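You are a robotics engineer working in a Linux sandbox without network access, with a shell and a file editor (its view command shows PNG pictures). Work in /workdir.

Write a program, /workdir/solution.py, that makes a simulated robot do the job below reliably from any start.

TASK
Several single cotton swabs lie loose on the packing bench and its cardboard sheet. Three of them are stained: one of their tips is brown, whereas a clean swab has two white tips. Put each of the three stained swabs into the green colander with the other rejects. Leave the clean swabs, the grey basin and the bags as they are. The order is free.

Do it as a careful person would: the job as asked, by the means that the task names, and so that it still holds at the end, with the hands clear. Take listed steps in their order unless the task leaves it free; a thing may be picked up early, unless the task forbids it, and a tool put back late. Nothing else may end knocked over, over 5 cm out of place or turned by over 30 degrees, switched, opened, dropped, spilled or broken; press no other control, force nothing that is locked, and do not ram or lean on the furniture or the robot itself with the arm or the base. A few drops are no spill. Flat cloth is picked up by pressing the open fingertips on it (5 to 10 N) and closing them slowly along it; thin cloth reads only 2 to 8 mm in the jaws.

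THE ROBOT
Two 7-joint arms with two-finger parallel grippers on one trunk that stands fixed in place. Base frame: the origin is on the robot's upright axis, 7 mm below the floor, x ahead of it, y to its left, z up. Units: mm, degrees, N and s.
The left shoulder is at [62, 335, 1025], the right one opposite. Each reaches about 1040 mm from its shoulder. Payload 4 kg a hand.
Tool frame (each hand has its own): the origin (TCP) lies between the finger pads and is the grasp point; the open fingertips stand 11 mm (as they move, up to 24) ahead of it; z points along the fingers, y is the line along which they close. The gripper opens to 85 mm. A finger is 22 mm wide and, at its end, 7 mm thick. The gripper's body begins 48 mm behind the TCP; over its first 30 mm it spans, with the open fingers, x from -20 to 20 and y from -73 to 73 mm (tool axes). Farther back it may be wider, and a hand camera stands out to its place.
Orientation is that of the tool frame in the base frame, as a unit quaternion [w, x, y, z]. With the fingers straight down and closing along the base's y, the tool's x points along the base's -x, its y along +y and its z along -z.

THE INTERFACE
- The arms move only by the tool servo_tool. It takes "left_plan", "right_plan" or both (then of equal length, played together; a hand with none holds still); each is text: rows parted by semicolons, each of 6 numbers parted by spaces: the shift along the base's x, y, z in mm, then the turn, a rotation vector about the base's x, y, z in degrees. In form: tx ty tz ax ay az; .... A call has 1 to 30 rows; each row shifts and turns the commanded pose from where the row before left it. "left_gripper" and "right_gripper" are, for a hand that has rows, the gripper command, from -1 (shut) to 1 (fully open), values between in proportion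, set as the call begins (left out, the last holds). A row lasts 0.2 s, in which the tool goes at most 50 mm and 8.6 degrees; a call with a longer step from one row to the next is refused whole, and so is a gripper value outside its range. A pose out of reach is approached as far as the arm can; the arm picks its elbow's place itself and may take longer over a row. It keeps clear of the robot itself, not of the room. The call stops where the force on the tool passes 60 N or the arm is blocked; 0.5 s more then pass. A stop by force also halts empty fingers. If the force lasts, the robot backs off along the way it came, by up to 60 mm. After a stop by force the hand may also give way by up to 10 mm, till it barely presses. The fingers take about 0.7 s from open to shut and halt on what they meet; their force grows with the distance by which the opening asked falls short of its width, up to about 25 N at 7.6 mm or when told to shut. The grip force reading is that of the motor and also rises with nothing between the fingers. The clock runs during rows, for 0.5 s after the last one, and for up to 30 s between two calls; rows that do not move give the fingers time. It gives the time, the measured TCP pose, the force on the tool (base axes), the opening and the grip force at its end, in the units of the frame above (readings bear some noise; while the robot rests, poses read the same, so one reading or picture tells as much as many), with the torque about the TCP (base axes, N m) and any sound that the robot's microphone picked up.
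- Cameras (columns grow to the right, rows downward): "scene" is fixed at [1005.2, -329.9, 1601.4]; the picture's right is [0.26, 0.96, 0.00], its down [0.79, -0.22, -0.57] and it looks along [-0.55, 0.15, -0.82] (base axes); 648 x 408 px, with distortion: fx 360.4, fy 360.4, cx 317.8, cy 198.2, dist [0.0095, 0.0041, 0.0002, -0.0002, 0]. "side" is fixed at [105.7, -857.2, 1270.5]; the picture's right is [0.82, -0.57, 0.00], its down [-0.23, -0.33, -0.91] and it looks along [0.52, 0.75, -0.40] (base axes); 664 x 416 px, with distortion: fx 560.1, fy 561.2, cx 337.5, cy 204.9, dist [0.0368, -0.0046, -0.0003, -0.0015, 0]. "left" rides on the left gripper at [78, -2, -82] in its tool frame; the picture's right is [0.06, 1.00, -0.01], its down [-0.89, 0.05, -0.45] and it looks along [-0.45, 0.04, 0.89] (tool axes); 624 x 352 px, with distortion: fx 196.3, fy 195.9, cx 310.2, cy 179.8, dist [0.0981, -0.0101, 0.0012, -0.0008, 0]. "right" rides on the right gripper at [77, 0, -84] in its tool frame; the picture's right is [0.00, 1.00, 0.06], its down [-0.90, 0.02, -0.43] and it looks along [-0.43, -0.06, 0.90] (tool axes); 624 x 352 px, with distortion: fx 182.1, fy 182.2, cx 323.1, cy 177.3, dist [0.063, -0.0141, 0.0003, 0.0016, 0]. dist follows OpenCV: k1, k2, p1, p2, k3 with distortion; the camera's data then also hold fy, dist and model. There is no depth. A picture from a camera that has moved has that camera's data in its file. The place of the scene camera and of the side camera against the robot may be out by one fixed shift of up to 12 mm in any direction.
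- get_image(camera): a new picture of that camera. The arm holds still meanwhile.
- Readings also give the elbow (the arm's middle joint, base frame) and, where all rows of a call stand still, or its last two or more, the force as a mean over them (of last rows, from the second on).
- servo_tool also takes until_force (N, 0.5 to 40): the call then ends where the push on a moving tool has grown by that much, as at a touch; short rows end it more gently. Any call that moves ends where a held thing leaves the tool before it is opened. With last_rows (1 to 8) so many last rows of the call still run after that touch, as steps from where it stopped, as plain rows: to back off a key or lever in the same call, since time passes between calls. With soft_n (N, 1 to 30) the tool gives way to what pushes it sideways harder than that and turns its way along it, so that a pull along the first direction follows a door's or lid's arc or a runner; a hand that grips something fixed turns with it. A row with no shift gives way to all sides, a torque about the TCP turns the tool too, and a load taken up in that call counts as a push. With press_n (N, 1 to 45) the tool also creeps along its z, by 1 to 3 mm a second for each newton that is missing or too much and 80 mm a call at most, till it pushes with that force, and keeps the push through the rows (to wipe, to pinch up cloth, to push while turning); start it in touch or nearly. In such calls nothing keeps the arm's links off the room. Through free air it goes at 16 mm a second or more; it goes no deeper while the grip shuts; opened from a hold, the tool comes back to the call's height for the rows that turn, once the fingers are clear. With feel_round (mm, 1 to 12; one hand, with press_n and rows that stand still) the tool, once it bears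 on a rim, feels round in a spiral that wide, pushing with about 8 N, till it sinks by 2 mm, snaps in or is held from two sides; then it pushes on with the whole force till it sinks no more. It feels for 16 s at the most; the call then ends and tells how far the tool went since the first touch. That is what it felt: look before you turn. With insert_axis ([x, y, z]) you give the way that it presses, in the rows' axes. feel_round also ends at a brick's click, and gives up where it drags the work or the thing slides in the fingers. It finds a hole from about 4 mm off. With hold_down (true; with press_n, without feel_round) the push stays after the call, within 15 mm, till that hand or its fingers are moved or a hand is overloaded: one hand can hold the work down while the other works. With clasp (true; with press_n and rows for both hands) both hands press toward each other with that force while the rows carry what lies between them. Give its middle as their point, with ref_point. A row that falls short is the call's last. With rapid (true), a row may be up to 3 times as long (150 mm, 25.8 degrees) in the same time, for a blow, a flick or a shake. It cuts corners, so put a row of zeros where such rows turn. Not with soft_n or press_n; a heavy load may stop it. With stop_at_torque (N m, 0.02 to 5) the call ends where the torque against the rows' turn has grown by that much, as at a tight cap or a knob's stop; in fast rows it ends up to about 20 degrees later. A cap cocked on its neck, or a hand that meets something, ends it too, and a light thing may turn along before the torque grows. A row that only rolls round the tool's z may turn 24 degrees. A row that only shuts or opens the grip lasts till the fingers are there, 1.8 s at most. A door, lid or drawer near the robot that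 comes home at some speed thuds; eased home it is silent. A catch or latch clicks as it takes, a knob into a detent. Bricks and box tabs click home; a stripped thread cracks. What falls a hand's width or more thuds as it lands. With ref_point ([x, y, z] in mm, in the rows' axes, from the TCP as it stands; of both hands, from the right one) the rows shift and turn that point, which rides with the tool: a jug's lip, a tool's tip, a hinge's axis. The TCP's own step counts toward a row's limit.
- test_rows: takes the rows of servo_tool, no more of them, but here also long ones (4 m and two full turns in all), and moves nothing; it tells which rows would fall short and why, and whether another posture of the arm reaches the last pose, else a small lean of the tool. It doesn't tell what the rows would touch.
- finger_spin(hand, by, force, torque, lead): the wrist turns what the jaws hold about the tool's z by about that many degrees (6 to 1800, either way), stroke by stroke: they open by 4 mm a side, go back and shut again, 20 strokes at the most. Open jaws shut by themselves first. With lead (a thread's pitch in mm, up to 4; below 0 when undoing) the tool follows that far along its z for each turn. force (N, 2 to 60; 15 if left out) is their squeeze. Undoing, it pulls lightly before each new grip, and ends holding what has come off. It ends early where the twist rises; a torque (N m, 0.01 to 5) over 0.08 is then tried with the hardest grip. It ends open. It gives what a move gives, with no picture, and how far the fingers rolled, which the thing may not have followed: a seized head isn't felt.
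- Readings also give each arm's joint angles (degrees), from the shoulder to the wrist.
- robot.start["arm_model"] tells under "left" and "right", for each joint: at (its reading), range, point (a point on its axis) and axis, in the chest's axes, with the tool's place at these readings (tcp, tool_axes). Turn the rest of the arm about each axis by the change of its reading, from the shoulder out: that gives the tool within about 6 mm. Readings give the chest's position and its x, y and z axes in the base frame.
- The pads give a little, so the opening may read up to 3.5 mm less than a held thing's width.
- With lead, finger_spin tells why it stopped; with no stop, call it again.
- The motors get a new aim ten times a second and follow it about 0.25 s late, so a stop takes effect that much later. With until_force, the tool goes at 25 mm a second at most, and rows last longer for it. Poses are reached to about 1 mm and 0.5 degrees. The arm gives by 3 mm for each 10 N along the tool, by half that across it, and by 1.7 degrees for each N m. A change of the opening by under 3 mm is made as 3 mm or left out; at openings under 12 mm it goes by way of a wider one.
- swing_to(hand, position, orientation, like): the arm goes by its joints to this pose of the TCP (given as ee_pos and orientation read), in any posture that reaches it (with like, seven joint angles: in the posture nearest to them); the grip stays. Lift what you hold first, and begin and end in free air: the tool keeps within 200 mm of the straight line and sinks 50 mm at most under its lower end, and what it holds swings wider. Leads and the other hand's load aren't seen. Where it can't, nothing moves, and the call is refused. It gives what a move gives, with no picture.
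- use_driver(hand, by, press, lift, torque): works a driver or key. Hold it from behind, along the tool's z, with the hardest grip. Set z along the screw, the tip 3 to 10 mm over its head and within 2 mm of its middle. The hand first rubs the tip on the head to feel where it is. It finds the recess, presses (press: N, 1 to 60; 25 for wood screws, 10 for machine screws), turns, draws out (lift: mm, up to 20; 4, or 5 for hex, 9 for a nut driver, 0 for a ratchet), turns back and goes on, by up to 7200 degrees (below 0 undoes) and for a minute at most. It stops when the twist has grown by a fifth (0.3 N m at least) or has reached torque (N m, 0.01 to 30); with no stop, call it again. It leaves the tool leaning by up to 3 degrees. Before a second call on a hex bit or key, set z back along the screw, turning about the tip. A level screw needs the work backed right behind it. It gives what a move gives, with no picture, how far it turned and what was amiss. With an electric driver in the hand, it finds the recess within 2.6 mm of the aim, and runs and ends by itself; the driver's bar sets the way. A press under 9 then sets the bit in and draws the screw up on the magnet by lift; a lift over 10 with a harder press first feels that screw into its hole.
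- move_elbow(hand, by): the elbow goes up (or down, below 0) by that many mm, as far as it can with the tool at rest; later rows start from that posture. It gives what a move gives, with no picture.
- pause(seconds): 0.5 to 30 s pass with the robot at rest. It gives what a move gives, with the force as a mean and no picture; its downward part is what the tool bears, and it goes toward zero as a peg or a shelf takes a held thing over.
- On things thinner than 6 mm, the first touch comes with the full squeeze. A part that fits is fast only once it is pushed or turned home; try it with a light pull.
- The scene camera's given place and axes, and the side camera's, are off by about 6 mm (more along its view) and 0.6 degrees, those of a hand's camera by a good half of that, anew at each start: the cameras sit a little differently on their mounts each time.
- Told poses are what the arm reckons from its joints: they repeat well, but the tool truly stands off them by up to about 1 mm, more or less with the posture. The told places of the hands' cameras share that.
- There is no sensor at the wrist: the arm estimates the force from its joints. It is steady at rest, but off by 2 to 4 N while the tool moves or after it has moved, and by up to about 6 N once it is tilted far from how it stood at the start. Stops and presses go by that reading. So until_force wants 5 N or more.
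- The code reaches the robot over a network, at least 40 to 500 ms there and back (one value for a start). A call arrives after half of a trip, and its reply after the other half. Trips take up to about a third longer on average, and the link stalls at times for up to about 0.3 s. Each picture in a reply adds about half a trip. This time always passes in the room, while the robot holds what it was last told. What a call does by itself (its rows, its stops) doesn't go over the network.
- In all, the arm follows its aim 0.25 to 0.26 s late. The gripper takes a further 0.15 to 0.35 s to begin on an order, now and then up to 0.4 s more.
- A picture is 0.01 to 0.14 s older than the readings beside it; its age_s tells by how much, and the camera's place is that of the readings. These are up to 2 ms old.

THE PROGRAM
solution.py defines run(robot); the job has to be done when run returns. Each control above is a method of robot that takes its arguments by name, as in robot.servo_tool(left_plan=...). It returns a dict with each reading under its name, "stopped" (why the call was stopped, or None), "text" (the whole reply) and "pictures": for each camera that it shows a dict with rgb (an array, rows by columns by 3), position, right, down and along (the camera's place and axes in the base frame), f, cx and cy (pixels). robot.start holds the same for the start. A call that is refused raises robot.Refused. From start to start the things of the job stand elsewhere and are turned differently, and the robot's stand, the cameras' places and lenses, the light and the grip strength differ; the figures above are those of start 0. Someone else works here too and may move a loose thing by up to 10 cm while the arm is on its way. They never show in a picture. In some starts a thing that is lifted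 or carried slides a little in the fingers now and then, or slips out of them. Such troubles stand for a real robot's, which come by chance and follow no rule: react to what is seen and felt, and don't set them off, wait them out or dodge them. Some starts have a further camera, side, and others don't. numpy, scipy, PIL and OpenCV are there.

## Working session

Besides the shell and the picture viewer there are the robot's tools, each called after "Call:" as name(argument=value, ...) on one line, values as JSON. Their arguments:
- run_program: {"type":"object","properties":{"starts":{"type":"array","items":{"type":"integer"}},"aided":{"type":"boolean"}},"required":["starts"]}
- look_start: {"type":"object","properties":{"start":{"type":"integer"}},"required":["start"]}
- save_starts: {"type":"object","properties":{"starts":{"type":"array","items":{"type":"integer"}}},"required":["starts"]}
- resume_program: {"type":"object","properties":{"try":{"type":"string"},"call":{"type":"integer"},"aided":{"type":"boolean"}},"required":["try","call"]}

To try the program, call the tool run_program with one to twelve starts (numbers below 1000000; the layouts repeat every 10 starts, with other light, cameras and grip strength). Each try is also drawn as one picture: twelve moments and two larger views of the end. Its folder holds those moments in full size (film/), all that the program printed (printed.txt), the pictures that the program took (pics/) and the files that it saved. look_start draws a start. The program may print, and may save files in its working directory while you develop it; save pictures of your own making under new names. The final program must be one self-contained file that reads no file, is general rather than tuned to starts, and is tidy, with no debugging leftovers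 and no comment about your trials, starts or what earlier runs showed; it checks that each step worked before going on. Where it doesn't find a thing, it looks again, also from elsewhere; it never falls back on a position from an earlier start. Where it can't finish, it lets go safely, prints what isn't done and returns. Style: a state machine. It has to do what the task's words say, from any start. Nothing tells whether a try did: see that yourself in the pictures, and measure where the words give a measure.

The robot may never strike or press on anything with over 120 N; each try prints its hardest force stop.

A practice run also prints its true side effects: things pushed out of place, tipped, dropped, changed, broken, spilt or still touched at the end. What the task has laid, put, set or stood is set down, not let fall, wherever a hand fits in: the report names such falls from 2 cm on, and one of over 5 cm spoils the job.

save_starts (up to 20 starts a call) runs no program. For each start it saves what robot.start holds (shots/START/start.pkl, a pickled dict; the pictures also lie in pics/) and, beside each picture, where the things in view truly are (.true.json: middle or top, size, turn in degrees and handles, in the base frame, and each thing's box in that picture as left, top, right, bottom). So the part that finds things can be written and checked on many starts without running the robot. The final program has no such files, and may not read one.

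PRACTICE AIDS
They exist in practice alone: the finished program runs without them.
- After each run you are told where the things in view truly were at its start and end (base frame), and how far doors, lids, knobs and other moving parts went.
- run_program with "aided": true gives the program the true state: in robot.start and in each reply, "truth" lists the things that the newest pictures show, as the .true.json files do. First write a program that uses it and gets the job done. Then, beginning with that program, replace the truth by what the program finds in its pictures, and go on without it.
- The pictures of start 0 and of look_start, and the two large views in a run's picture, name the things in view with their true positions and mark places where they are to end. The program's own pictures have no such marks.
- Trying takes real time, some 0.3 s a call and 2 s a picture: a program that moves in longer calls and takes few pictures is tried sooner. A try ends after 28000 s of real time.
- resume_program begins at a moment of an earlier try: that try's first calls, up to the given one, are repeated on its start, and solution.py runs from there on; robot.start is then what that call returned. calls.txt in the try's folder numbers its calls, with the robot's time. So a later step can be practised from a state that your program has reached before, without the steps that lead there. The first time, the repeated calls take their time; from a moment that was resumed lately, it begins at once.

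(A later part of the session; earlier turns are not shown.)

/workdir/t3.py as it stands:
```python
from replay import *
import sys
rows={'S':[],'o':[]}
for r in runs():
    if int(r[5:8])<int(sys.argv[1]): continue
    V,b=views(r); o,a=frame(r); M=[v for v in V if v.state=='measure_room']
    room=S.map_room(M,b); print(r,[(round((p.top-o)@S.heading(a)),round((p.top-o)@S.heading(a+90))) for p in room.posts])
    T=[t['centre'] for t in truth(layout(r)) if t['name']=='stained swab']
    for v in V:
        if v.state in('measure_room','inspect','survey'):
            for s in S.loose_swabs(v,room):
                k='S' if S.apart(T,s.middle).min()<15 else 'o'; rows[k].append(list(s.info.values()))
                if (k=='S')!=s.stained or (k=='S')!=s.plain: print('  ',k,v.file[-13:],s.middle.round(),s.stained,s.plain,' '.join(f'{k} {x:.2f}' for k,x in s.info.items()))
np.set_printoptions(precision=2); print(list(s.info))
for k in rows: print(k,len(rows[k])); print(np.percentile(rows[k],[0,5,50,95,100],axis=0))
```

Call:
run_program(starts=[40,41,46,47,49,52,54,58,53])

```text
start 40: the program ran to its end; ended at 157 s after 76 calls; force stops 0; side effects: none; picture: runs/006_start40/film.png
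truly, at the start (base frame, mm): stained swab middle [803.0, -355.0, 729.0], turned -155.0 degrees; colander middle [407.0, -33.0, 758.0], turned -47.0 degrees; stained swab middle [810.0, -280.0, 729.0], turned 23.0 degrees; stained swab middle [658.0, -341.0, 729.0], turned 59.0 degrees; lopsided swab middle [404.0, -12.0, 771.0], turned 79.0 degrees; lopsided swab middle [395.0, -17.0, 767.0], turned 121.0 degrees; lopsided swab middle [418.0, -26.0, 770.0], turned 97.0 degrees; one-tipped swab middle [405.0, -9.0, 761.0], turned 21.0 degrees; lopsided swab middle [426.0, -12.0, 770.0], turned -11.0 degrees; lopsided swab middle [393.0, -7.0, 763.0], turned 22.0 degrees; one-tipped swab middle [384.0, -15.0, 765.0], turned 54.0 degrees; lopsided swab middle [431.0, -20.0, 768.0], turned 112.0 degrees; lopsided swab middle [416.0, -43.0, 768.0], turned 132.0 degrees; one-tipped swab middle [396.0, -7.0, 761.0], turned 34.0 degrees; lopsided swab middle [406.0, -11.0, 762.0], turned 49.0 degrees; lopsided swab middle [371.0, -45.0, 764.0], turned 112.0 degrees
truly, at the end (base frame, mm): stained swab middle [407.0, -32.0, 774.0], turned -139.0 degrees; colander middle [407.0, -33.0, 758.0], turned -47.0 degrees; stained swab middle [416.0, -40.0, 774.0], turned 39.0 degrees; stained swab middle [409.0, -36.0, 773.0], turned 41.0 degrees; cotton swab middle [560.0, -140.0, 782.0], turned -23.0 degrees; cotton swab middle [561.0, -113.0, 784.0], turned 151.0 degrees; cotton swab middle [470.0, -154.0, 750.0], turned -29.0 degrees; cotton swab middle [555.0, -110.0, 780.0], turned -15.0 degrees; cotton swab middle [467.0, -160.0, 749.0], turned -29.0 degrees; cotton swab middle [471.0, -150.0, 750.0], turned -29.0 degrees; cotton swab middle [474.0, -144.0, 749.0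], turned -29.0 degrees; cotton swab middle [574.0, -127.0, 784.0], turned -35.0 degrees; cotton swab middle [468.0, -156.0, 746.0], turned -29.0 degrees; cotton swab middle [535.0, -62.0, 786.0], turned -79.0 degrees; cotton swab middle [576.0, -114.0, 786.0], turned 139.0 degrees; cotton swab middle [465.0, -161.0, 745.0], turned -29.0 degrees
truly, parts that move: packing scale tare button slides from 0 (shut) to 2 (open) mm: -0 at the start, -0 to -0 on the way, -0 at the end
rue [ 727.4 -381.3  901.9] [-0.3  0.2 -0.1] 0.0 [-1.7, 1.3, -1.0] [8, 41, 22, 83, -28, 34, 22]  
    157.4 right True [ 447.4 -170.9 1000.9] [-0.3  0.2 -0.5] 0.0 [-0.1, 1.0, -0.3] [38, 2, 18, 120, -4, 32, 8]  
STATE report
Done: the stained swabs are in the colander, and none is left on the bench.

start 41: the program ran to its end; ended at 169 s after 77 calls; force stops 0; side effects: none; picture: runs/006_start41/film.png
truly, at the start (base frame, mm): stained swab middle [805.0, -423.0, 715.0], turned -163.0 degrees; colander middle [370.0, 21.0, 744.0], turned -49.0 degrees; stained swab middle [756.0, -242.0, 715.0], turned 21.0 degrees; stained swab middle [562.0, -301.0, 715.0], turned 77.0 degrees; lopsided swab middle [379.0, 12.0, 754.0], turned 128.0 degrees; one-tipped swab middle [408.0, 23.0, 755.0], turned 74.0 degrees; lopsided swab middle [366.0, 5.0, 752.0], turned 72.0 degrees; lopsided swab middle [381.0, 28.0, 755.0], turned 95.0 degrees; lopsided swab middle [404.0, 21.0, 755.0], turned 62.0 degrees; lopsided swab middle [375.0, 15.0, 753.0], turned -36.0 degrees; lopsided swab middle [368.0, 42.0, 757.0], turned 78.0 degrees; cotton swab middle [490.0, -12.0, 772.0], turned -81.0 degrees; one-tipped swab middle [363.0, -18.0, 753.0], turned -3.0 degrees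; lopsided swab middle [390.0, 42.0, 755.0], turned -14.0 degrees; lopsided swab middle [403.0, 16.0, 750.0], turned 98.0 degrees; lopsided swab middle [394.0, 34.0, 753.0], turned 109.0 degrees
truly, at the end (base frame, mm): stained swab middle [368.0, 23.0, 760.0], turned -144.0 degrees; colander middle [370.0, 21.0, 744.0], turned -49.0 degrees; stained swab middle [376.0, 16.0, 760.0], turned 49.0 degrees; stained swab middle [373.0, 19.0, 759.0], turned 48.0 degrees; cotton swab middle [511.0, -91.0, 768.0], turned -26.0 degrees; cotton swab middle [526.0, -79.0, 769.0], turned -36.0 degrees; cotton swab middle [514.0, -65.0, 769.0], turned 148.0 degrees; cotton swab middle [528.0, -66.0, 772.0], turned 137.0 degrees; cotton swab middle [508.0, -61.0, 766.0], turned -18.0 degrees; cotton swab middle [528.0, -57.0, 771.0], turned 133.0 degrees; cotton swab middle [512.0, -75.0, 756.0], turned -36.0 degrees; cotton swab middle [523.0, -44.0, 773.0], turned -14.0 degrees; cotton swab middle [518.0, -41.0, 773.0], turned -3.0 degrees; cotton swab middle [529.0, -66.0, 763.0], turned -30.0 degrees; cotton swab middle [507.0, -77.0, 753.0], turned -57.0 degrees; cotton swab middle [554.0, -84.0, 766.0], turned -5.0 degrees
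truly, parts that move: packing scale tare button slides from 0 (shut) to 2 (open) mm: -0 at the start, -0 to -0 on the way, -0 at the end
t True [ 727.5 -381.1  891.6] [-0.9  0.2  0. ] 0.0 [2.7, -1.1, 0.3] [5, 41, 16, 84, -21, 32, 17]  
    168.9 right True [ 446.9 -170.7  999.9] [-0.8  0.4 -1.5] 0.0 [1.7, 0.0, 0.9] [30, 2, 10, 120, -4, 32, 7]  
STATE report
Done: the stained swabs are in the colander, and none is left on the bench.

start 46: the program ran to its end; ended at 162 s after 77 calls; force stops 0; side effects: none; picture: runs/006_start46/film.png
truly, at the start (base frame, mm): stained swab middle [736.0, -406.0, 731.0], turned 83.0 degrees; colander middle [372.0, 43.0, 759.0], turned -52.0 degrees; stained swab middle [754.0, -236.0, 731.0], turned 18.0 degrees; stained swab middle [580.0, -290.0, 731.0], turned 52.0 degrees; lopsided swab middle [380.0, 32.0, 769.0], turned 128.0 degrees; one-tipped swab middle [410.0, 43.0, 772.0], turned 71.0 degrees; lopsided swab middle [367.0, 26.0, 767.0], turned 70.0 degrees; lopsided swab middle [407.0, 41.0, 771.0], turned 59.0 degrees; lopsided swab middle [377.0, 36.0, 769.0], turned -38.0 degrees; lopsided swab middle [384.0, 49.0, 771.0], turned 93.0 degrees; one-tipped swab middle [364.0, 3.0, 769.0], turned -7.0 degrees; lopsided swab middle [366.0, 17.0, 762.0], turned 137.0 degrees; lopsided swab middle [371.0, 64.0, 773.0], turned 74.0 degrees; lopsided swab middle [405.0, 36.0, 766.0], turned 95.0 degrees; lopsided swab middle [340.0, 40.0, 767.0], turned -66.0 degrees; lopsided swab middle [393.0, 62.0, 771.0], turned -16.0 degrees
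truly, at the end (base frame, mm): stained swab middle [369.0, 44.0, 776.0], turned -164.0 degrees; colander middle [372.0, 43.0, 759.0], turned -52.0 degrees; stained swab middle [377.0, 37.0, 776.0], turned 52.0 degrees; stained swab middle [376.0, 43.0, 774.0], turned 52.0 degrees; cotton swab middle [516.0, -76.0, 783.0], turned -28.0 degrees; cotton swab middle [531.0, -65.0, 785.0], turned -39.0 degrees; cotton swab middle [520.0, -50.0, 785.0], turned 146.0 degrees; cotton swab middle [534.0, -52.0, 787.0], turned 135.0 degrees; cotton swab middle [514.0, -46.0, 782.0], turned -20.0 degrees; cotton swab middle [517.0, -61.0, 771.0], turned -39.0 degrees; cotton swab middle [534.0, -43.0, 787.0], turned 131.0 degrees; cotton swab middle [512.0, -62.0, 768.0], turned -59.0 degrees; cotton swab middle [422.0, -88.0, 751.0], turned -34.0 degrees; cotton swab middle [559.0, -70.0, 782.0], turned -7.0 degrees; cotton swab middle [425.0, -83.0, 751.0], turned -34.0 degrees; cotton swab middle [534.0, -52.0, 779.0], turned -33.0 degrees
truly, parts that move: packing scale tare button slides from 0 (shut) to 2 (open) mm: -0 at the start, -0 to -0 on the way, -0 at the end
 right True [ 729.3 -381.1  912.1] [0.6 0.2 0.4] 0.0 [-1.6, -0.5, 0.2] [0, 39, 8, 82, -11, 34, 9]  
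    162.1 right True [ 448.3 -170.2 1002.1] [0.6 0.9 0.7] 0.0 [-0.7, -1.2, 0.5] [17, 2, -4, 119, -3, 32, 6]  
STATE report
Done: the stained swabs are in the colander, and none is left on the bench.

start 47: the program ran to its end; ended at 155 s after 76 calls; force stops 0; side effects: none; picture: runs/006_start47/film.png
truly, at the start (base frame, mm): stained swab middle [797.0, -279.0, 716.0], turned 31.0 degrees; colander middle [358.0, 97.0, 744.0], turned -40.0 degrees; stained swab middle [790.0, -96.0, 716.0], turned 30.0 degrees; stained swab middle [628.0, -196.0, 716.0], turned 78.0 degrees; cotton swab middle [489.0, 85.0, 773.0], turned -71.0 degrees; cotton swab middle [521.0, 61.0, 774.0], turned 7.0 degrees; one-tipped swab middle [528.0, 66.0, 771.0], turned -13.0 degrees; cotton swab middle [527.0, 58.0, 774.0], turned -4.0 degrees; cotton swab middle [509.0, 119.0, 769.0], turned -147.0 degrees; cotton swab middle [530.0, 90.0, 768.0], turned -2.0 degrees; cotton swab middle [517.0, 101.0, 766.0], turned -30.0 degrees; cotton swab middle [530.0, 69.0, 769.0], turned -12.0 degrees; cotton swab middle [522.0, 36.0, 770.0], turned 157.0 degrees; cotton swab middle [535.0, 46.0, 772.0], turned 143.0 degrees; cotton swab middle [536.0, 38.0, 773.0], turned 147.0 degrees; cotton swab middle [533.0, 96.0, 767.0], turned -6.0 degrees
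truly, at the end (base frame, mm): stained swab middle [358.0, 99.0, 761.0], turned 60.0 degrees; colander middle [358.0, 97.0, 744.0], turned -40.0 degrees; stained swab middle [365.0, 93.0, 761.0], turned 59.0 degrees; stained swab middle [361.0, 97.0, 759.0], turned 59.0 degrees; cotton swab middle [523.0, 10.0, 768.0], turned -16.0 degrees; cotton swab middle [434.0, -21.0, 736.0], turned -22.0 degrees; cotton swab middle [427.0, -35.0, 727.0], turned -22.0 degrees; cotton swab middle [429.0, -29.0, 729.0], turned -22.0 degrees; cotton swab middle [436.0, -15.0, 736.0], turned -22.0 degrees; cotton swab middle [432.0, -23.0, 732.0], turned -22.0 degrees; cotton swab middle [437.0, -10.0, 736.0], turned -22.0 degrees; cotton swab middle [435.0, -17.0, 732.0], turned -22.0 degrees; cotton swab middle [428.0, -31.0, 725.0], turned -22.0 degrees; cotton swab middle [431.0, -25.0, 727.0], turned -22.0 degrees; cotton swab middle [439.0, -5.0, 735.0], turned -22.0 degrees; cotton swab middle [438.0, -8.0, 732.0], turned -22.0 degrees
ht True [ 729.8 -374.   892.7] [-0.2 -0.7 -0.9] 0.0 [1.8, 0.4, 0.4] [6, 41, 17, 83, -22, 33, 16]  
    155.1 right True [ 448.1 -171.4 1001.2] [ 0.4 -0.3 -0.2] 0.0 [2.1, 0.8, -1.7] [29, 2, 9, 120, -4, 32, 7]  
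STATE report
Done: the stained swabs are in the colander, and none is left on the bench.

start 49: the program ran to its end; ended at 171 s after 76 calls; force stops 0; side effects: none; picture: runs/006_start49/film.png
truly, at the start (base frame, mm): stained swab middle [800.0, -187.0, 726.0], turned 169.0 degrees; colander middle [408.0, 83.0, 755.0], turned -41.0 degrees; stained swab middle [836.0, -117.0, 726.0], turned 29.0 degrees; stained swab middle [700.0, -198.0, 726.0], turned 84.0 degrees; lopsided swab middle [442.0, 88.0, 767.0], turned 70.0 degrees; lopsided swab middle [403.0, 104.0, 768.0], turned 85.0 degrees; lopsided swab middle [424.0, 106.0, 767.0], turned -5.0 degrees; lopsided swab middle [418.0, 91.0, 767.0], turned 104.0 degrees; one-tipped swab middle [445.0, 90.0, 767.0], turned 82.0 degrees; lopsided swab middle [430.0, 99.0, 765.0], turned 118.0 degrees; lopsided swab middle [418.0, 74.0, 765.0], turned 139.0 degrees; cotton swab middle [539.0, 69.0, 783.0], turned -72.0 degrees; lopsided swab middle [441.0, 83.0, 761.0], turned 106.0 degrees; lopsided swab middle [394.0, 97.0, 764.0], turned 127.0 degrees; lopsided swab middle [414.0, 78.0, 764.0], turned -27.0 degrees; lopsided swab middle [412.0, 103.0, 760.0], turned 54.0 degrees
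truly, at the end (base frame, mm): stained swab middle [408.0, 85.0, 771.0], turned -128.0 degrees; colander middle [408.0, 83.0, 755.0], turned -41.0 degrees; stained swab middle [418.0, 77.0, 771.0], turned 46.0 degrees; stained swab middle [410.0, 80.0, 770.0], turned 52.0 degrees; cotton swab middle [482.0, -36.0, 746.0], turned -23.0 degrees; cotton swab middle [474.0, -51.0, 737.0], turned -23.0 degrees; cotton swab middle [477.0, -44.0, 740.0], turned -23.0 degrees; cotton swab middle [484.0, -30.0, 747.0], turned -23.0 degrees; cotton swab middle [480.0, -38.0, 742.0], turned -23.0 degrees; cotton swab middle [476.0, -46.0, 735.0], turned -23.0 degrees; cotton swab middle [485.0, -26.0, 747.0], turned -23.0 degrees; cotton swab middle [483.0, -33.0, 743.0], turned -23.0 degrees; cotton swab middle [479.0, -40.0, 738.0], turned -23.0 degrees; cotton swab middle [474.0, -50.0, 732.0], turned -22.0 degrees; cotton swab middle [481.0, -35.0, 739.0], turned -22.0 degrees; cotton swab middle [487.0, -20.0, 746.0], turned -23.0 degrees
ght True [ 722.2 -381.4  898.3] [-0.7 -0.1 -0.6] 0.0 [0.4, 1.4, 0.6] [-4, 39, 1, 85, -2, 30, 2]  
    171.3 right True [ 446.9 -170.5 1001.5] [-0.8  0.6  0.1] 0.0 [-0.7, 0.8, 0.9] [8, 2, -14, 120, -2, 32, 4]  
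STATE report
Done: the stained swabs are in the colander, and none is left on the bench.

start 52: the program ran to its end; ended at 153 s after 77 calls; force stops 0; side effects: none; picture: runs/006_start52/film.png
truly, at the start (base frame, mm): stained swab middle [814.0, -486.0, 717.0], turned -1.0 degrees; colander middle [356.0, 11.0, 746.0], turned -49.0 degrees; stained swab middle [751.0, -248.0, 717.0], turned 21.0 degrees; stained swab middle [572.0, -314.0, 717.0], turned 64.0 degrees; one-tipped swab middle [394.0, 13.0, 758.0], turned 74.0 degrees; lopsided swab middle [365.0, 1.0, 756.0], turned 131.0 degrees; lopsided swab middle [391.0, 11.0, 758.0], turned 62.0 degrees; lopsided swab middle [367.0, 18.0, 758.0], turned 96.0 degrees; lopsided swab middle [352.0, -6.0, 754.0], turned 73.0 degrees; lopsided swab middle [361.0, 5.0, 755.0], turned -35.0 degrees; lopsided swab middle [389.0, 6.0, 752.0], turned 98.0 degrees; lopsided swab middle [354.0, 32.0, 759.0], turned 77.0 degrees; lopsided swab middle [376.0, 31.0, 758.0], turned -13.0 degrees; lopsided swab middle [380.0, 23.0, 756.0], turned 110.0 degrees; one-tipped swab middle [350.0, -29.0, 755.0], turned -4.0 degrees; lopsided swab middle [351.0, -15.0, 749.0], turned 140.0 degrees
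truly, at the end (base frame, mm): stained swab middle [353.0, 13.0, 763.0], turned 36.0 degrees; colander middle [356.0, 11.0, 746.0], turned -49.0 degrees; stained swab middle [361.0, 5.0, 762.0], turned 54.0 degrees; stained swab middle [360.0, 11.0, 761.0], turned 54.0 degrees; cotton swab middle [505.0, -101.0, 770.0], turned -25.0 degrees; cotton swab middle [520.0, -88.0, 772.0], turned -36.0 degrees; cotton swab middle [508.0, -75.0, 772.0], turned 149.0 degrees; cotton swab middle [522.0, -76.0, 774.0], turned 138.0 degrees; cotton swab middle [502.0, -71.0, 768.0], turned -17.0 degrees; cotton swab middle [522.0, -67.0, 773.0], turned 134.0 degrees; cotton swab middle [517.0, -54.0, 776.0], turned -13.0 degrees; cotton swab middle [511.0, -51.0, 775.0], turned -2.0 degrees; cotton swab middle [506.0, -85.0, 758.0], turned -36.0 degrees; cotton swab middle [522.0, -76.0, 766.0], turned -30.0 degrees; cotton swab middle [548.0, -93.0, 768.0], turned -4.0 degrees; cotton swab middle [501.0, -87.0, 755.0], turned -56.0 degrees
truly, parts that move: packing scale tare button slides from 0 (shut) to 2 (open) mm: -0 at the start, -0 to -0 on the way, -0 at the end
t True [ 725.2 -381.7  895.7] [-0.2  0.6  0.2] 0.0 [1.2, 1.2, 0.2] [4, 40, 16, 84, -21, 32, 17]  
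    152.9 right True [ 446.4 -171.5 1000.4] [-1.3 -0.4 -1. ] 0.0 [-0.8, 1.6, -1.8] [30, 2, 9, 120, -5, 32, 8]  
STATE report
Done: the stained swabs are in the colander, and none is left on the bench.

start 54: the program ran to its end; ended at 175 s after 77 calls; force stops 0; side effects: none; picture: runs/006_start54/film.png
truly, at the start (base frame, mm): stained swab middle [793.0, -511.0, 729.0], turned 144.0 degrees; colander middle [400.0, 34.0, 757.0], turned -49.0 degrees; stained swab middle [792.0, -230.0, 729.0], turned 21.0 degrees; stained swab middle [633.0, -314.0, 729.0], turned 82.0 degrees; cotton swab middle [552.0, 30.0, 782.0], turned -156.0 degrees; cotton swab middle [527.0, 0.0, 785.0], turned -81.0 degrees; cotton swab middle [579.0, 32.0, 777.0], turned 33.0 degrees; cotton swab middle [610.0, 26.0, 784.0], turned -164.0 degrees; cotton swab middle [557.0, 10.0, 778.0], turned -40.0 degrees; cotton swab middle [574.0, 46.0, 774.0], turned -164.0 degrees; cotton swab middle [568.0, -2.0, 781.0], turned -12.0 degrees; cotton swab middle [572.0, 4.0, 780.0], turned -16.0 degrees; one-tipped swab middle [562.0, -26.0, 784.0], turned -22.0 degrees; cotton swab middle [569.0, 39.0, 773.0], turned -169.0 degrees; cotton swab middle [568.0, 25.0, 775.0], turned -156.0 degrees; cotton swab middle [594.0, 19.0, 779.0], turned 49.0 degrees
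truly, at the end (base frame, mm): stained swab middle [397.0, 37.0, 774.0], turned -142.0 degrees; colander middle [400.0, 34.0, 757.0], turned -49.0 degrees; stained swab middle [410.0, 27.0, 774.0], turned 41.0 degrees; stained swab middle [402.0, 32.0, 772.0], turned 49.0 degrees; cotton swab middle [548.0, -80.0, 781.0], turned -26.0 degrees; cotton swab middle [454.0, -95.0, 748.0], turned -31.0 degrees; cotton swab middle [457.0, -90.0, 749.0], turned -31.0 degrees; cotton swab middle [459.0, -86.0, 749.0], turned -31.0 degrees; cotton swab middle [452.0, -97.0, 744.0], turned -31.0 degrees; cotton swab middle [563.0, -67.0, 783.0], turned -37.0 degrees; cotton swab middle [448.0, -102.0, 742.0], turned -31.0 degrees; cotton swab middle [456.0, -92.0, 745.0], turned -31.0 degrees; cotton swab middle [551.0, -53.0, 783.0], turned 148.0 degrees; cotton swab middle [445.0, -108.0, 739.0], turned -31.0 degrees; cotton swab middle [462.0, -80.0, 748.0], turned -31.0 degrees; cotton swab middle [458.0, -88.0, 745.0], turned -31.0 degrees
truly, parts that move: packing scale tare button slides from 0 (shut) to 2 (open) mm: -0 at the start, -0 to -0 on the way, -0 at the end
 True [ 727.2 -381.1  904.5] [-0.1  0.6 -0.4] 0.0 [-0.5, 0.2, 1.3] [2, 40, 11, 83, -14, 32, 11]  
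    175.0 right True [ 448.  -170.2 1000.9] [ 0.3  0.9 -0.5] 0.0 [-0.2, -0.6, 1.8] [21, 2, 0, 120, -3, 32, 6]  
STATE report
Done: the stained swabs are in the colander, and none is left on the bench.

start 58: the program ran to its end; ended at 171 s after 83 calls; force stops 0; side effects: none; picture: runs/006_start58/film.png
truly, at the start (base frame, mm): stained swab middle [759.0, -354.0, 720.0], turned 84.0 degrees; colander middle [372.0, 58.0, 748.0], turned -42.0 degrees; stained swab middle [794.0, -149.0, 720.0], turned 28.0 degrees; stained swab middle [612.0, -222.0, 720.0], turned 66.0 degrees; cotton swab middle [499.0, 44.0, 776.0], turned -73.0 degrees; one-tipped swab middle [537.0, 24.0, 774.0], turned -15.0 degrees; cotton swab middle [530.0, 18.0, 777.0], turned 4.0 degrees; cotton swab middle [520.0, 77.0, 773.0], turned -149.0 degrees; cotton swab middle [536.0, 16.0, 778.0], turned -7.0 degrees; cotton swab middle [527.0, 58.0, 769.0], turned -32.0 degrees; cotton swab middle [540.0, 47.0, 772.0], turned -4.0 degrees; cotton swab middle [539.0, 26.0, 772.0], turned -14.0 degrees; cotton swab middle [530.0, -6.0, 774.0], turned 155.0 degrees; one-tipped swab middle [410.0, 65.0, 761.0], turned 83.0 degrees; lopsided swab middle [406.0, 63.0, 761.0], turned 69.0 degrees; cotton swab middle [528.0, 61.0, 766.0], turned -25.0 degrees
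truly, at the end (base frame, mm): stained swab middle [371.0, 59.0, 764.0], turned 31.0 degrees; colander middle [372.0, 58.0, 748.0], turned -42.0 degrees; stained swab middle [387.0, 48.0, 761.0], turned 59.0 degrees; stained swab middle [384.0, 71.0, 762.0], turned 66.0 degrees; cotton swab middle [530.0, -32.0, 772.0], turned -19.0 degrees; cotton swab middle [441.0, -60.0, 739.0], turned -24.0 degrees; cotton swab middle [443.0, -55.0, 740.0], turned -24.0 degrees; cotton swab middle [435.0, -68.0, 733.0], turned -24.0 degrees; cotton swab middle [438.0, -62.0, 735.0], turned -24.0 degrees; cotton swab middle [444.0, -50.0, 740.0], turned -24.0 degrees; cotton swab middle [433.0, -75.0, 730.0], turned -24.0 degrees; cotton swab middle [442.0, -57.0, 736.0], turned -24.0 degrees; cotton swab middle [438.0, -64.0, 731.0], turned -24.0 degrees; cotton swab middle [443.0, -52.0, 736.0], turned -24.0 degrees; cotton swab middle [435.0, -71.0, 728.0], turned -24.0 degrees; cotton swab middle [544.0, -18.0, 774.0], turned -28.0 degrees
truly, parts that move: packing scale tare button slides from 0 (shut) to 2 (open) mm: -0 at the start, -0 to -0 on the way, -0 at the end
 True [ 727.9 -381.6  889.2] [-0.3 -0.2  0.3] 0.0 [-0.1, -2.1, 1.8] [0, 40, 9, 84, -12, 30, 10]  
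    171.3 right True [ 447.5 -171.6 1002. ] [-0.2 -0.5  0.6] 0.0 [1.4, -3.0, 2.3] [17, 2, -3, 120, -4, 32, 7]  
STATE report
Done: the stained swabs are in the colander, and none is left on the bench.

start 53: the program ran to its end; ended at 167 s after 77 calls; force stops 0; side effects: none; picture: runs/006_start53/film.png
truly, at the start (base frame, mm): stained swab middle [912.0, -358.0, 723.0], turned -10.0 degrees; colander middle [414.0, 19.0, 752.0], turned -50.0 degrees; stained swab middle [804.0, -249.0, 723.0], turned 20.0 degrees; stained swab middle [623.0, -308.0, 723.0], turned 50.0 degrees; cotton swab middle [541.0, -17.0, 780.0], turned -82.0 degrees; cotton swab middle [566.0, 13.0, 777.0], turned -157.0 degrees; one-tipped swab middle [576.0, -42.0, 778.0], turned -23.0 degrees; cotton swab middle [571.0, -6.0, 773.0], turned -41.0 degrees; cotton swab middle [568.0, -46.0, 781.0], turned -4.0 degrees; cotton swab middle [582.0, -19.0, 776.0], turned -12.0 degrees; cotton swab middle [574.0, -50.0, 782.0], turned -15.0 degrees; cotton swab middle [586.0, -13.0, 775.0], turned -16.0 degrees; cotton swab middle [594.0, 15.0, 772.0], turned 33.0 degrees; cotton swab middle [625.0, 8.0, 779.0], turned -164.0 degrees; cotton swab middle [588.0, -25.0, 776.0], turned -12.0 degrees; cotton swab middle [573.0, -4.0, 770.0], turned -33.0 degrees
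truly, at the end (base frame, mm): stained swab middle [411.0, 19.0, 768.0], turned 18.0 degrees; colander middle [414.0, 19.0, 752.0], turned -50.0 degrees; stained swab middle [419.0, 13.0, 769.0], turned 49.0 degrees; stained swab middle [417.0, 17.0, 767.0], turned 50.0 degrees; cotton swab middle [562.0, -96.0, 776.0], turned -27.0 degrees; cotton swab middle [468.0, -111.0, 743.0], turned -32.0 degrees; cotton swab middle [471.0, -106.0, 744.0], turned -32.0 degrees; cotton swab middle [473.0, -101.0, 744.0], turned -32.0 degrees; cotton swab middle [465.0, -112.0, 739.0], turned -32.0 degrees; cotton swab middle [469.0, -108.0, 740.0], turned -32.0 degrees; cotton swab middle [462.0, -118.0, 737.0], turned -32.0 degrees; cotton swab middle [476.0, -96.0, 743.0], turned -32.0 degrees; cotton swab middle [472.0, -103.0, 740.0], turned -32.0 degrees; cotton swab middle [458.0, -124.0, 734.0], turned -32.0 degrees; cotton swab middle [564.0, -70.0, 778.0], turned 147.0 degrees; cotton swab middle [474.0, -99.0, 740.0], turned -32.0 degrees
truly, parts that move: packing scale tare button slides from 0 (shut) to 2 (open) mm: -0 at the start, -0 to -0 on the way, -0 at the end
 True [ 727.6 -382.1  892.8] [-0.9 -0.8  0.7] 0.0 [1.3, 0.9, -2.2] [8, 41, 21, 84, -26, 33, 21]  
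    166.9 right True [ 446.5 -171.4 1001.7] [-1.2 -0.3  0.3] 0.0 [0.7, 0.7, -0.9] [36, 2, 16, 120, -4, 32, 7]  
STATE report
Done: the stained swabs are in the colander, and none is left on the bench.
```

```bash
cd /workdir && for r in runs/006_*; do echo == $r; grep '^wall\|^posts\|grasp\|STATE lost\|STATE search\|refused\|left the tool' $r/printed.txt | sed 's/Grasp(pose=Pose(tip=array//; s/0000000[0-9]*//; s/9999999[0-9]*//' | cut -c1-130 | uniq; grep -o 'touch .....' $r/printed.txt | tr '\n' ' '; echo; done; grep -v 'LOOK\|^  seen\|False False' runs/006_start58/printed.txt | sed -n '28,90p' | cut -c1-190
```

```text
== runs/006_start40
posts 0.58560103 [61, 46]
posts 0.58560103 [61, 45]
wall 0.9953187030294667 738.0 -2.0 0.3450133800506592
  grasp ([ 656.5, -341.9,  725.6]), yaw=58.0, pitch=22), opening=20.0, choice=(0, 22, 0)) 11.684621796997028
  grasp ([ 807.3, -280.2,  725.6]), yaw=22., pitch=22), opening=20.0, choice=(0, 22, 0)) 18.125276795665496
  grasp ([ 800. , -355.8,  725.6]), yaw=25., pitch=22), opening=20.0, choice=(0, 22, 0)) inf
touch 1.914 touch 1.405 touch 1.615 
== runs/006_start41
posts 0.54493093 [45, 9, 38]
posts 0.54493093 [38, 4, 42]
wall 0.9967212677001953 723.0 -5.0 0.26020065943400067
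  grasp ([ 562.2, -302.6,  715.2]), yaw=75., pitch=22), opening=20.0, choice=(0, 22, 0)) 8.418955244906556
  grasp ([ 756. , -242.7,  715.2]), yaw=20., pitch=22), opening=20.0, choice=(0, 22, 0)) inf
  grasp ([ 804.2, -423.8,  715.2]), yaw=16., pitch=22), opening=20.0, choice=(0, 22, 0)) inf
touch -1.97 touch -1.87 touch -1.87 
== runs/006_start46
posts 0.5328923 [88, 42]
posts 0.5328923 [80, 41]
wall 0.9929946616843894 729.0 -2.0 0.2531567703593861
  grasp ([ 576.6, -292.5,  735.3]), yaw=52.0, pitch=22), opening=20.0, choice=(0, 22, 0)) 10.524586943532885
  grasp ([ 751. , -236.8,  735.3]), yaw=17., pitch=22), opening=20.0, choice=(0, 22, 0)) inf
  grasp ([ 735.8, -402.6,  735.3]), yaw=-97.0, pitch=22), opening=20.0, choice=(0, 22, 0)) 20.116947326696284
touch -6.71 touch -6.81 touch -7.11 
== runs/006_start47
posts 0.54627395 [95, 43]
posts 0.54627395 [100, 42]
wall 0.9951475007193429 723.0 -8.0 0.307798189275405
  grasp ([ 625.4, -199.5,  717.2]), yaw=77.0, pitch=22), opening=20.0, choice=(0, 22, 0)) 15.032055423419799
  grasp ([785.2, -97.6, 717.2]), yaw=30., pitch=22), opening=20.0, choice=(0, 22, 0)) inf
  grasp ([ 792.6, -280.4,  717.2]), yaw=29., pitch=22), opening=20.0, choice=(0, 22, 0)) 21.660254037844375
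touch -3.86 touch -3.87 touch -3.67 
== runs/006_start49
posts 0.5322056 [103, 46]
posts 0.5322056 [97, 49]
wall 0.9978478976658413 741.0 -2.0 0.26430381261385405
  grasp ([ 699.8, -197.5,  722.5]), yaw=84.0, pitch=22), opening=20.0, choice=(0, 22, 0)) 16.46603265444608
  grasp ([ 836.2, -117.1,  722.5]), yaw=29., pitch=22), opening=20.0, choice=(0, 22, 0)) inf
  grasp ([ 800.9, -187.8,  722.5]), yaw=-10., pitch=22), opening=20.0, choice=(0, 22, 0)) inf
touch 1.561 touch 1.646 touch 1.768 
== runs/006_start52
posts 0.505281 [84, 40]
posts 0.505281 [80, 45]
wall 0.9585719542069868 735.0 -2.0 0.3108195350283668
  grasp ([ 572.6, -314.3,  719.1]), yaw=63., pitch=22), opening=20.0, choice=(0, 22, 0)) 10.28704823343801
  grasp ([ 753. , -247.2,  719.1]), yaw=21.0, pitch=22), opening=20.0, choice=(0, 22, 0)) inf
  grasp ([ 815.1, -486.4,  719.1]), yaw=-0., pitch=22), opening=20.0, choice=(0, 22, 0)) 20.180069100071783
touch -3.32 touch -3.11 touch -2.92 
== runs/006_start53
posts 0.4715284 [86, 46]
posts 0.4715284 [85, 47]
wall 0.9986437388828823 741.0 -5.0 0.29888416373211407
  grasp ([ 622.8, -306.5,  715.8]), yaw=49., pitch=22), opening=20.0, choice=(0, 22, 0)) 7.481820025763557
  grasp ([ 804.1, -246.9,  715.8]), yaw=19., pitch=22), opening=20.0, choice=(0, 22, 0)) inf
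  grasp ([ 913.7, -357.3,  715.8]), yaw=-10., pitch=32), opening=20.0, choice=(0, 32, 0)) inf
touch 5.079 touch 4.975 touch 4.684 
== runs/006_start54
posts 0.5444039 [77, 42]
posts 0.5444039 [78, 47]
wall 0.9876539810844089 729.0 -8.0 0.2894920349121094
  grasp ([ 632.9, -315.5,  728.5]), yaw=82.0, pitch=22), opening=20.0, choice=(0, 22, 0)) 19.280790828108483
  grasp ([ 791.1, -229.7,  728.5]), yaw=20., pitch=22), opening=20.0, choice=(0, 22, 0)) inf
  grasp ([ 793.2, -510.7,  728.5]), yaw=-36.0, pitch=32), opening=20.0, choice=(0, 32, 0)) 17.482969781075717
touch -1.75 touch -1.95 touch -1.65 
== runs/006_start58
posts 0.5854284 [89, 43]
posts 0.5854284 [97, 44]
wall 0.9933297293526786 726.0 -8.0 0.2819768948988481
  grasp ([ 608. , -227.7,  712.5]), yaw=64., pitch=22), opening=14.0, choice=(0, 22, 7)) 5.4905767152532405
  grasp ([ 605.2, -233.2,  712.5]), yaw=65.0, pitch=22), opening=20.0, choice=(0, 22, 13)) 6.542811405102743
  grasp ([ 792.8, -147.4,  712.5]), yaw=28., pitch=22), opening=20.0, choice=(0, 22, 0)) inf
  grasp ([ 758.4, -353.2,  712.5]), yaw=84.0, pitch=17), opening=20.0, choice=(0, 17, 0)) 15.90285391225164
touch 4.630 touch 4.827 touch 4.531 touch 4.637 
    51.2 right True [ 588.7 -271.3  798.1] [ 0.2  0.6 -0.8] 19.9 [0.8, -2.9, 1.3] [-31, 52, -42, 97, 20, 33, 54]  
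  near [ 759.8 -352.6  715. ] -96 True True wood 0.50 shine 0.53 over 0.00 tan 0.17 c0 0.02 c1 0.03 dB 0.53 dR 0.49 yel 0.15 rg 0.09 out 0.26
  near [ 611.  -221.4  715. ] -115 True True wood 0.24 shine 0.35 over 0.00 tan 0.13 c0 0.01 c1 0.03 dB 0.71 dR 0.47 yel 0.24 rg 0.13 out 0.21
  grasp Grasp(pose=Pose(tip=array([ 608. , -227.7,  712.5]), yaw=64.99999999999999, pitch=22), opening=14.0, choice=(0, 22, 7)) 5.4905767152532405
STATE straddle
    53.9 right True [ 608.  -229.2  778.4] [ 0.6 -0.2 -0.5] 14.0 [-1.9, -0.4, 1.7] [-23, 54, -38, 94, 20, 30, 49]  
    55.0 right True [ 607.7 -229.   752.6] [ 0.3 -0.  -0.3] 14.0 [0.9, -0.3, 2.2] [-22, 56, -37, 95, 21, 27, 49]  
    57.0 right False [ 608.  -229.   743.5] [ 0.6 -0.  18.6] 14.0 [-0.5, -2.5, 4.7] [-22, 57, -36, 95, 22, 26, 49] stopped in row 6 (right hand): the force on the tool changed by as much as 
  between None touch 4.630398697046644
    58.6 right True [ 608.  -228.9  779.6] [0.  0.1 0.7] 14.0 [2.4, -2.0, 1.5] [-23, 54, -38, 94, 20, 30, 49]  
STATE inspect
    59.8 right True [ 586.6 -272.7  799. ] [-0.2  0.5  0.1] 19.9 [1.0, -0.7, 1.9] [-31, 51, -41, 98, 20, 32, 53]  
  near [ 759.9 -352.6  715. ] -97 True True wood 0.49 shine 0.55 over 0.01 tan 0.18 c0 0.02 c1 0.04 dB 0.58 dR 0.48 yel 0.20 rg 0.11 out 0.27
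  near [ 610.7 -221.4  715. ] -115 True True wood 0.22 shine 0.36 over 0.00 tan 0.14 c0 0.01 c1 0.02 dB 0.75 dR 0.50 yel 0.24 rg 0.13 out 0.24
  grasp Grasp(pose=Pose(tip=array([ 605.2, -233.2,  712.5]), yaw=65.0, pitch=22), opening=20.0, choice=(0, 22, 13)) 6.542811405102743
STATE straddle
    62.0 right True [ 604.7 -234.7  778.4] [ 0.1 -0.3 -0.5] 19.9 [0.3, -3.7, 3.0] [-24, 54, -38, 95, 20, 30, 50]  
    63.2 right True [ 604.7 -234.6  752.8] [ 0.1 -0.2 -0.1] 19.9 [0.6, -2.3, 1.1] [-23, 56, -37, 96, 21, 27, 50]  
    65.2 right False [ 604.4 -234.3  743.7] [-0.2  0.1 18.8] 19.9 [-0.5, -1.3, 3.5] [-23, 57, -36, 96, 22, 26, 50] stopped in row 7 (right hand): the force on the tool changed by as much as 
  between (array([-0.4, -0.9,  0. ]), True, {'wood': 0.3305149, 'shine': 0.49742806, 'over': 0.029028893, 'tan': 0.21732425689697266, 'c0': 0.041157722, 'c1': 0.045365334, 'dB': 0.60794735, 
STATE pinch
    67.3 right True [ 604.2 -233.9  743.6] [-0.2  0.4  1.4] 2.0 [-0.2, -1.3, 6.6] [-23, 57, -36, 96, 22, 26, 50]  
    68.6 right True [ 604.3 -234.5  773.4] [-0.1 -0.2 -0.3] 2.0 [0.4, -2.2, 0.0] [-24, 54, -38, 95, 20, 29, 50]  
STATE carry
    72.9 right True [370.8  58.6 826. ] [-0.4  0.  -0.1] 2.0 [0.6, -1.7, 0.7] [50, 32, -1, 118, 4, 9, -3]  
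STATE aim
  rim Drum(top=array([372.4,  59. , 769.9]), radius=75.24000000000001) 0.59952784
STATE lay
    77.0 right True [370.9  59.1 798.7] [-0.3  0.5 -0.4] 2.0 [0.5, -2.5, 2.3] [51, 35, -1, 118, 4, 4, -3]  
  rim Drum(top=array([372.2,  58.9, 769.9]), radius=75.24000000000001) 0.58172065
    79.6 right True [371.   59.3 798.9] [-0.2  0.7 -0.2] 14.0 [0.3, -2.3, 2.9] [50, 35, -1, 118, 4, 4, -3]  
    81.3 right True [370.9  58.8 853.7] [-0.3  0.2  0. ] 14.0 [0.4, -3.3, -0.2] [50, 28, -2, 116, 4, 14, -3]  
STATE choose
STATE inspect
    86.1 right True [ 743.5 -173.3  798.8] [-0.3  0.5 -0.1] 19.9 [0.3, -3.0, 2.2] [5, 54, -9, 73, 1, 32, 18]  
  near [ 759.7 -353.5  715. ] -96 True True wood 0.30 shine 0.37 over 0.01 tan 0.12 c0 0.02 c1 0.03 dB 0.44 dR 0.42 yel 0.14 rg 0.08 out 0.27
  near [ 792.8 -147.4  715. ] -151 True True wood 0.22 shine 0.38 over 0.00 tan 0.16 c0 0.01 c1 0.02 dB 0.62 dR 0.33 yel 0.23 rg 0.11 out 0.21
  grasp Grasp(pose=Pose(tip=array([ 792.8, -147.4,  712.5]), yaw=28.999999999999986, pitch=22), opening=20.0, choice=(0, 22, 0)) inf
STATE straddle
    88.2 right True [ 791.1 -147.7  783.7] [-0.5  0.4  0. ] 19.9 [0.2, -1.9, 2.0] [8, 62, -9, 58, 1, 40, 18]  
    89.3 right True [ 790.9 -148.4  757.4] [-0.7 -0.3 -0.3] 19.9 [1.3, -2.4, 2.5] [8, 64, -9, 59, 1, 37, 18]  
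    92.2 right False [ 791.1 -147.9  743.4] [-0.5  0.2 13.7] 19.9 [-1.0, -0.4, 3.5] [8, 65, -9, 59, 2, 36, 18] stopped in row 11 (right hand): the force on the tool changed by as much as 
  between (array([ 0.5, -0.9,  0. ]), True, {'wood': 0.3531623, 'shine': 0.294349, 'over': 0.0, 'tan': 0.30548858642578125, 'c0': 0.023694992, 'c1': 0.055470943, 'dB': 0.54616594, 'dR': 0.35
STATE pinch
    94.2 right True [ 791.2 -147.8  743.3] [0.1 0.1 1.4] 2.0 [-0.8, -0.6, 4.1] [8, 65, -9, 59, 2, 35, 18]  
    95.7 right True [ 791.6 -148.1  773.6] [ 0.5 -0.2  0.2] 2.0 [0.1, -2.7, 0.5] [8, 63, -9, 58, 1, 38, 18]  
STATE carry
    101.8 right True [378.9  52.3 826. ] [ 0.3 -0.1  0.2] 2.0 [1.8, -1.0, -0.5] [49, 32, -1, 118, -2, 9, 5]  
STATE aim
  rim Drum(top=array([371.7,  59.5, 769.9]), radius=75.24000000000001) 0.6032476
STATE lay
    105.8 right True [379.   52.2 799. ] [ 0.4 -0.2  0.2] 2.0 [-0.9, -2.3, 1.8] [49, 35, -1, 119, -2, 4, 5]  
  rim Drum(top=array([371.7,  59. , 769.9]), radius=75.24000000000001) 0.5834136
    108.5 right True [379.1  52.3 799.4] [ 0.5 -0.1  0.6] 14.0 [-1.0, -2.5, 2.1] [49, 35, -1, 119, -2, 4, 5]  
    110.2 right True [379.   52.2 854.1] [ 0.4 -0.2  0.7] 14.0 [0.4, -1.9, -0.4] [49, 28, 0, 116, -2, 13, 5]  
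STATE choose
STATE inspect
    116.0 right True [ 754.8 -393.   798.9] [-0.1 -0.3  0.2] 19.9 [1.4, -4.6, 2.3] [-19, 72, -28, 32, 10, 78, 92]  
  near [ 758.4 -353.2  715. ] -96 True True wood 0.27 shine 0.38 over 0.00 tan 0.13 c0 0.01 c1 0.03 dB 0.55 dR 0.39 yel 0.20 rg 0.09 out 0.14
  grasp Grasp(pose=Pose(tip=array([ 758.4, -353.2,  712.5]), yaw=84.0, pitch=17), opening=20.0, choice=(0, 17, 0)) 15.90285391225164
STATE straddle
    118.0 right True [ 757.8 -353.6  783.6] [-0.6 -0.2  0.4] 19.9 [1.5, -1.6, 1.7] [-16, 73, -28, 36, 10, 75, 89]  
    119.1 right True [ 758.3 -354.   758.2] [-0.1 -0.6  1. ] 19.9 [1.1, -1.9, 2.6] [-16, 74, -28, 36, 10, 72, 89]  
```

```bash
cd /workdir && python3 t3.py 6 | grep -v '^edge\|^basin\|^posts'
```

```text
runs/006_start40 [(-30, 316), (313, 276)]
runs/006_start41 [(-32, 316), (313, 270)]
runs/006_start46 [(-34, 318), (314, 276)]
   o 014_right.png [446. 158. 738.] True False wood 0.06 shine 0.11 over 0.01 tan 0.19 c0 0.06 c1 0.23 dB 0.38 dR 0.22 yel 0.05 rg 0.07 out 0.11
runs/006_start47 [(-41, 319), (310, 277)]
   o 011_right.png [412. -89. 720.] True True wood 0.11 shine 0.14 over 0.00 tan 0.06 c0 0.04 c1 0.06 dB 0.34 dR 0.14 yel 0.07 rg 0.04 out 0.24
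   S 016_right.png [ 791. -277.  720.] True False wood 0.18 shine 0.38 over 0.00 tan 0.20 c0 0.03 c1 0.04 dB 0.64 dR 0.30 yel 0.22 rg 0.11 out 0.06
runs/006_start49 [(-35, 323), (313, 282)]
   o 082_right.png [473.  12. 725.] True False wood 0.17 shine 0.09 over 0.00 tan 0.11 c0 0.03 c1 0.24 dB 0.35 dR 0.20 yel 0.13 rg 0.08 out 0.12
runs/006_start52 [(-34, 322), (313, 281)]
runs/006_start53 [(-32, 323), (314, 281)]
runs/006_start54 [(-30, 322), (317, 275)]
runs/006_start58 [(-43, 325), (310, 282)]
['wood', 'shine', 'over', 'tan', 'c0', 'c1', 'dB', 'dR', 'yel', 'rg', 'out']
S 123
[[ 0.07  0.22 -0.    0.09  0.01  0.01  0.38  0.18  0.1   0.06  0.06]
 [ 0.12  0.29  0.    0.11  0.01  0.02  0.48  0.3   0.12  0.07  0.11]
 [ 0.19  0.37  0.    0.16  0.02  0.03  0.63  0.41  0.2   0.1   0.21]
 [ 0.37  0.57  0.01  0.26  0.03  0.04  0.79  0.55  0.29  0.14  0.35]
 [ 0.5   0.64  0.01  0.29  0.03  0.04  0.84  0.63  0.35  0.17  0.45]]
o 244
[[ 0.04  0.03 -0.    0.04  0.01  0.02 -0.6  -0.26 -0.1  -0.51  0.  ]
 [ 0.06  0.04  0.    0.09  0.01  0.02 -0.07 -0.2  -0.04 -0.02  0.06]
 [ 0.18  0.42  0.    0.24  0.02  0.04  0.04 -0.09  0.    0.    0.55]
 [ 0.35  0.6   0.02  0.37  0.07  0.24  0.33  0.16  0.09  0.06  0.88]
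 [ 0.58  0.74  0.14  0.44  0.09  0.4   0.82  0.45  0.39  0.54  1.03]]
```

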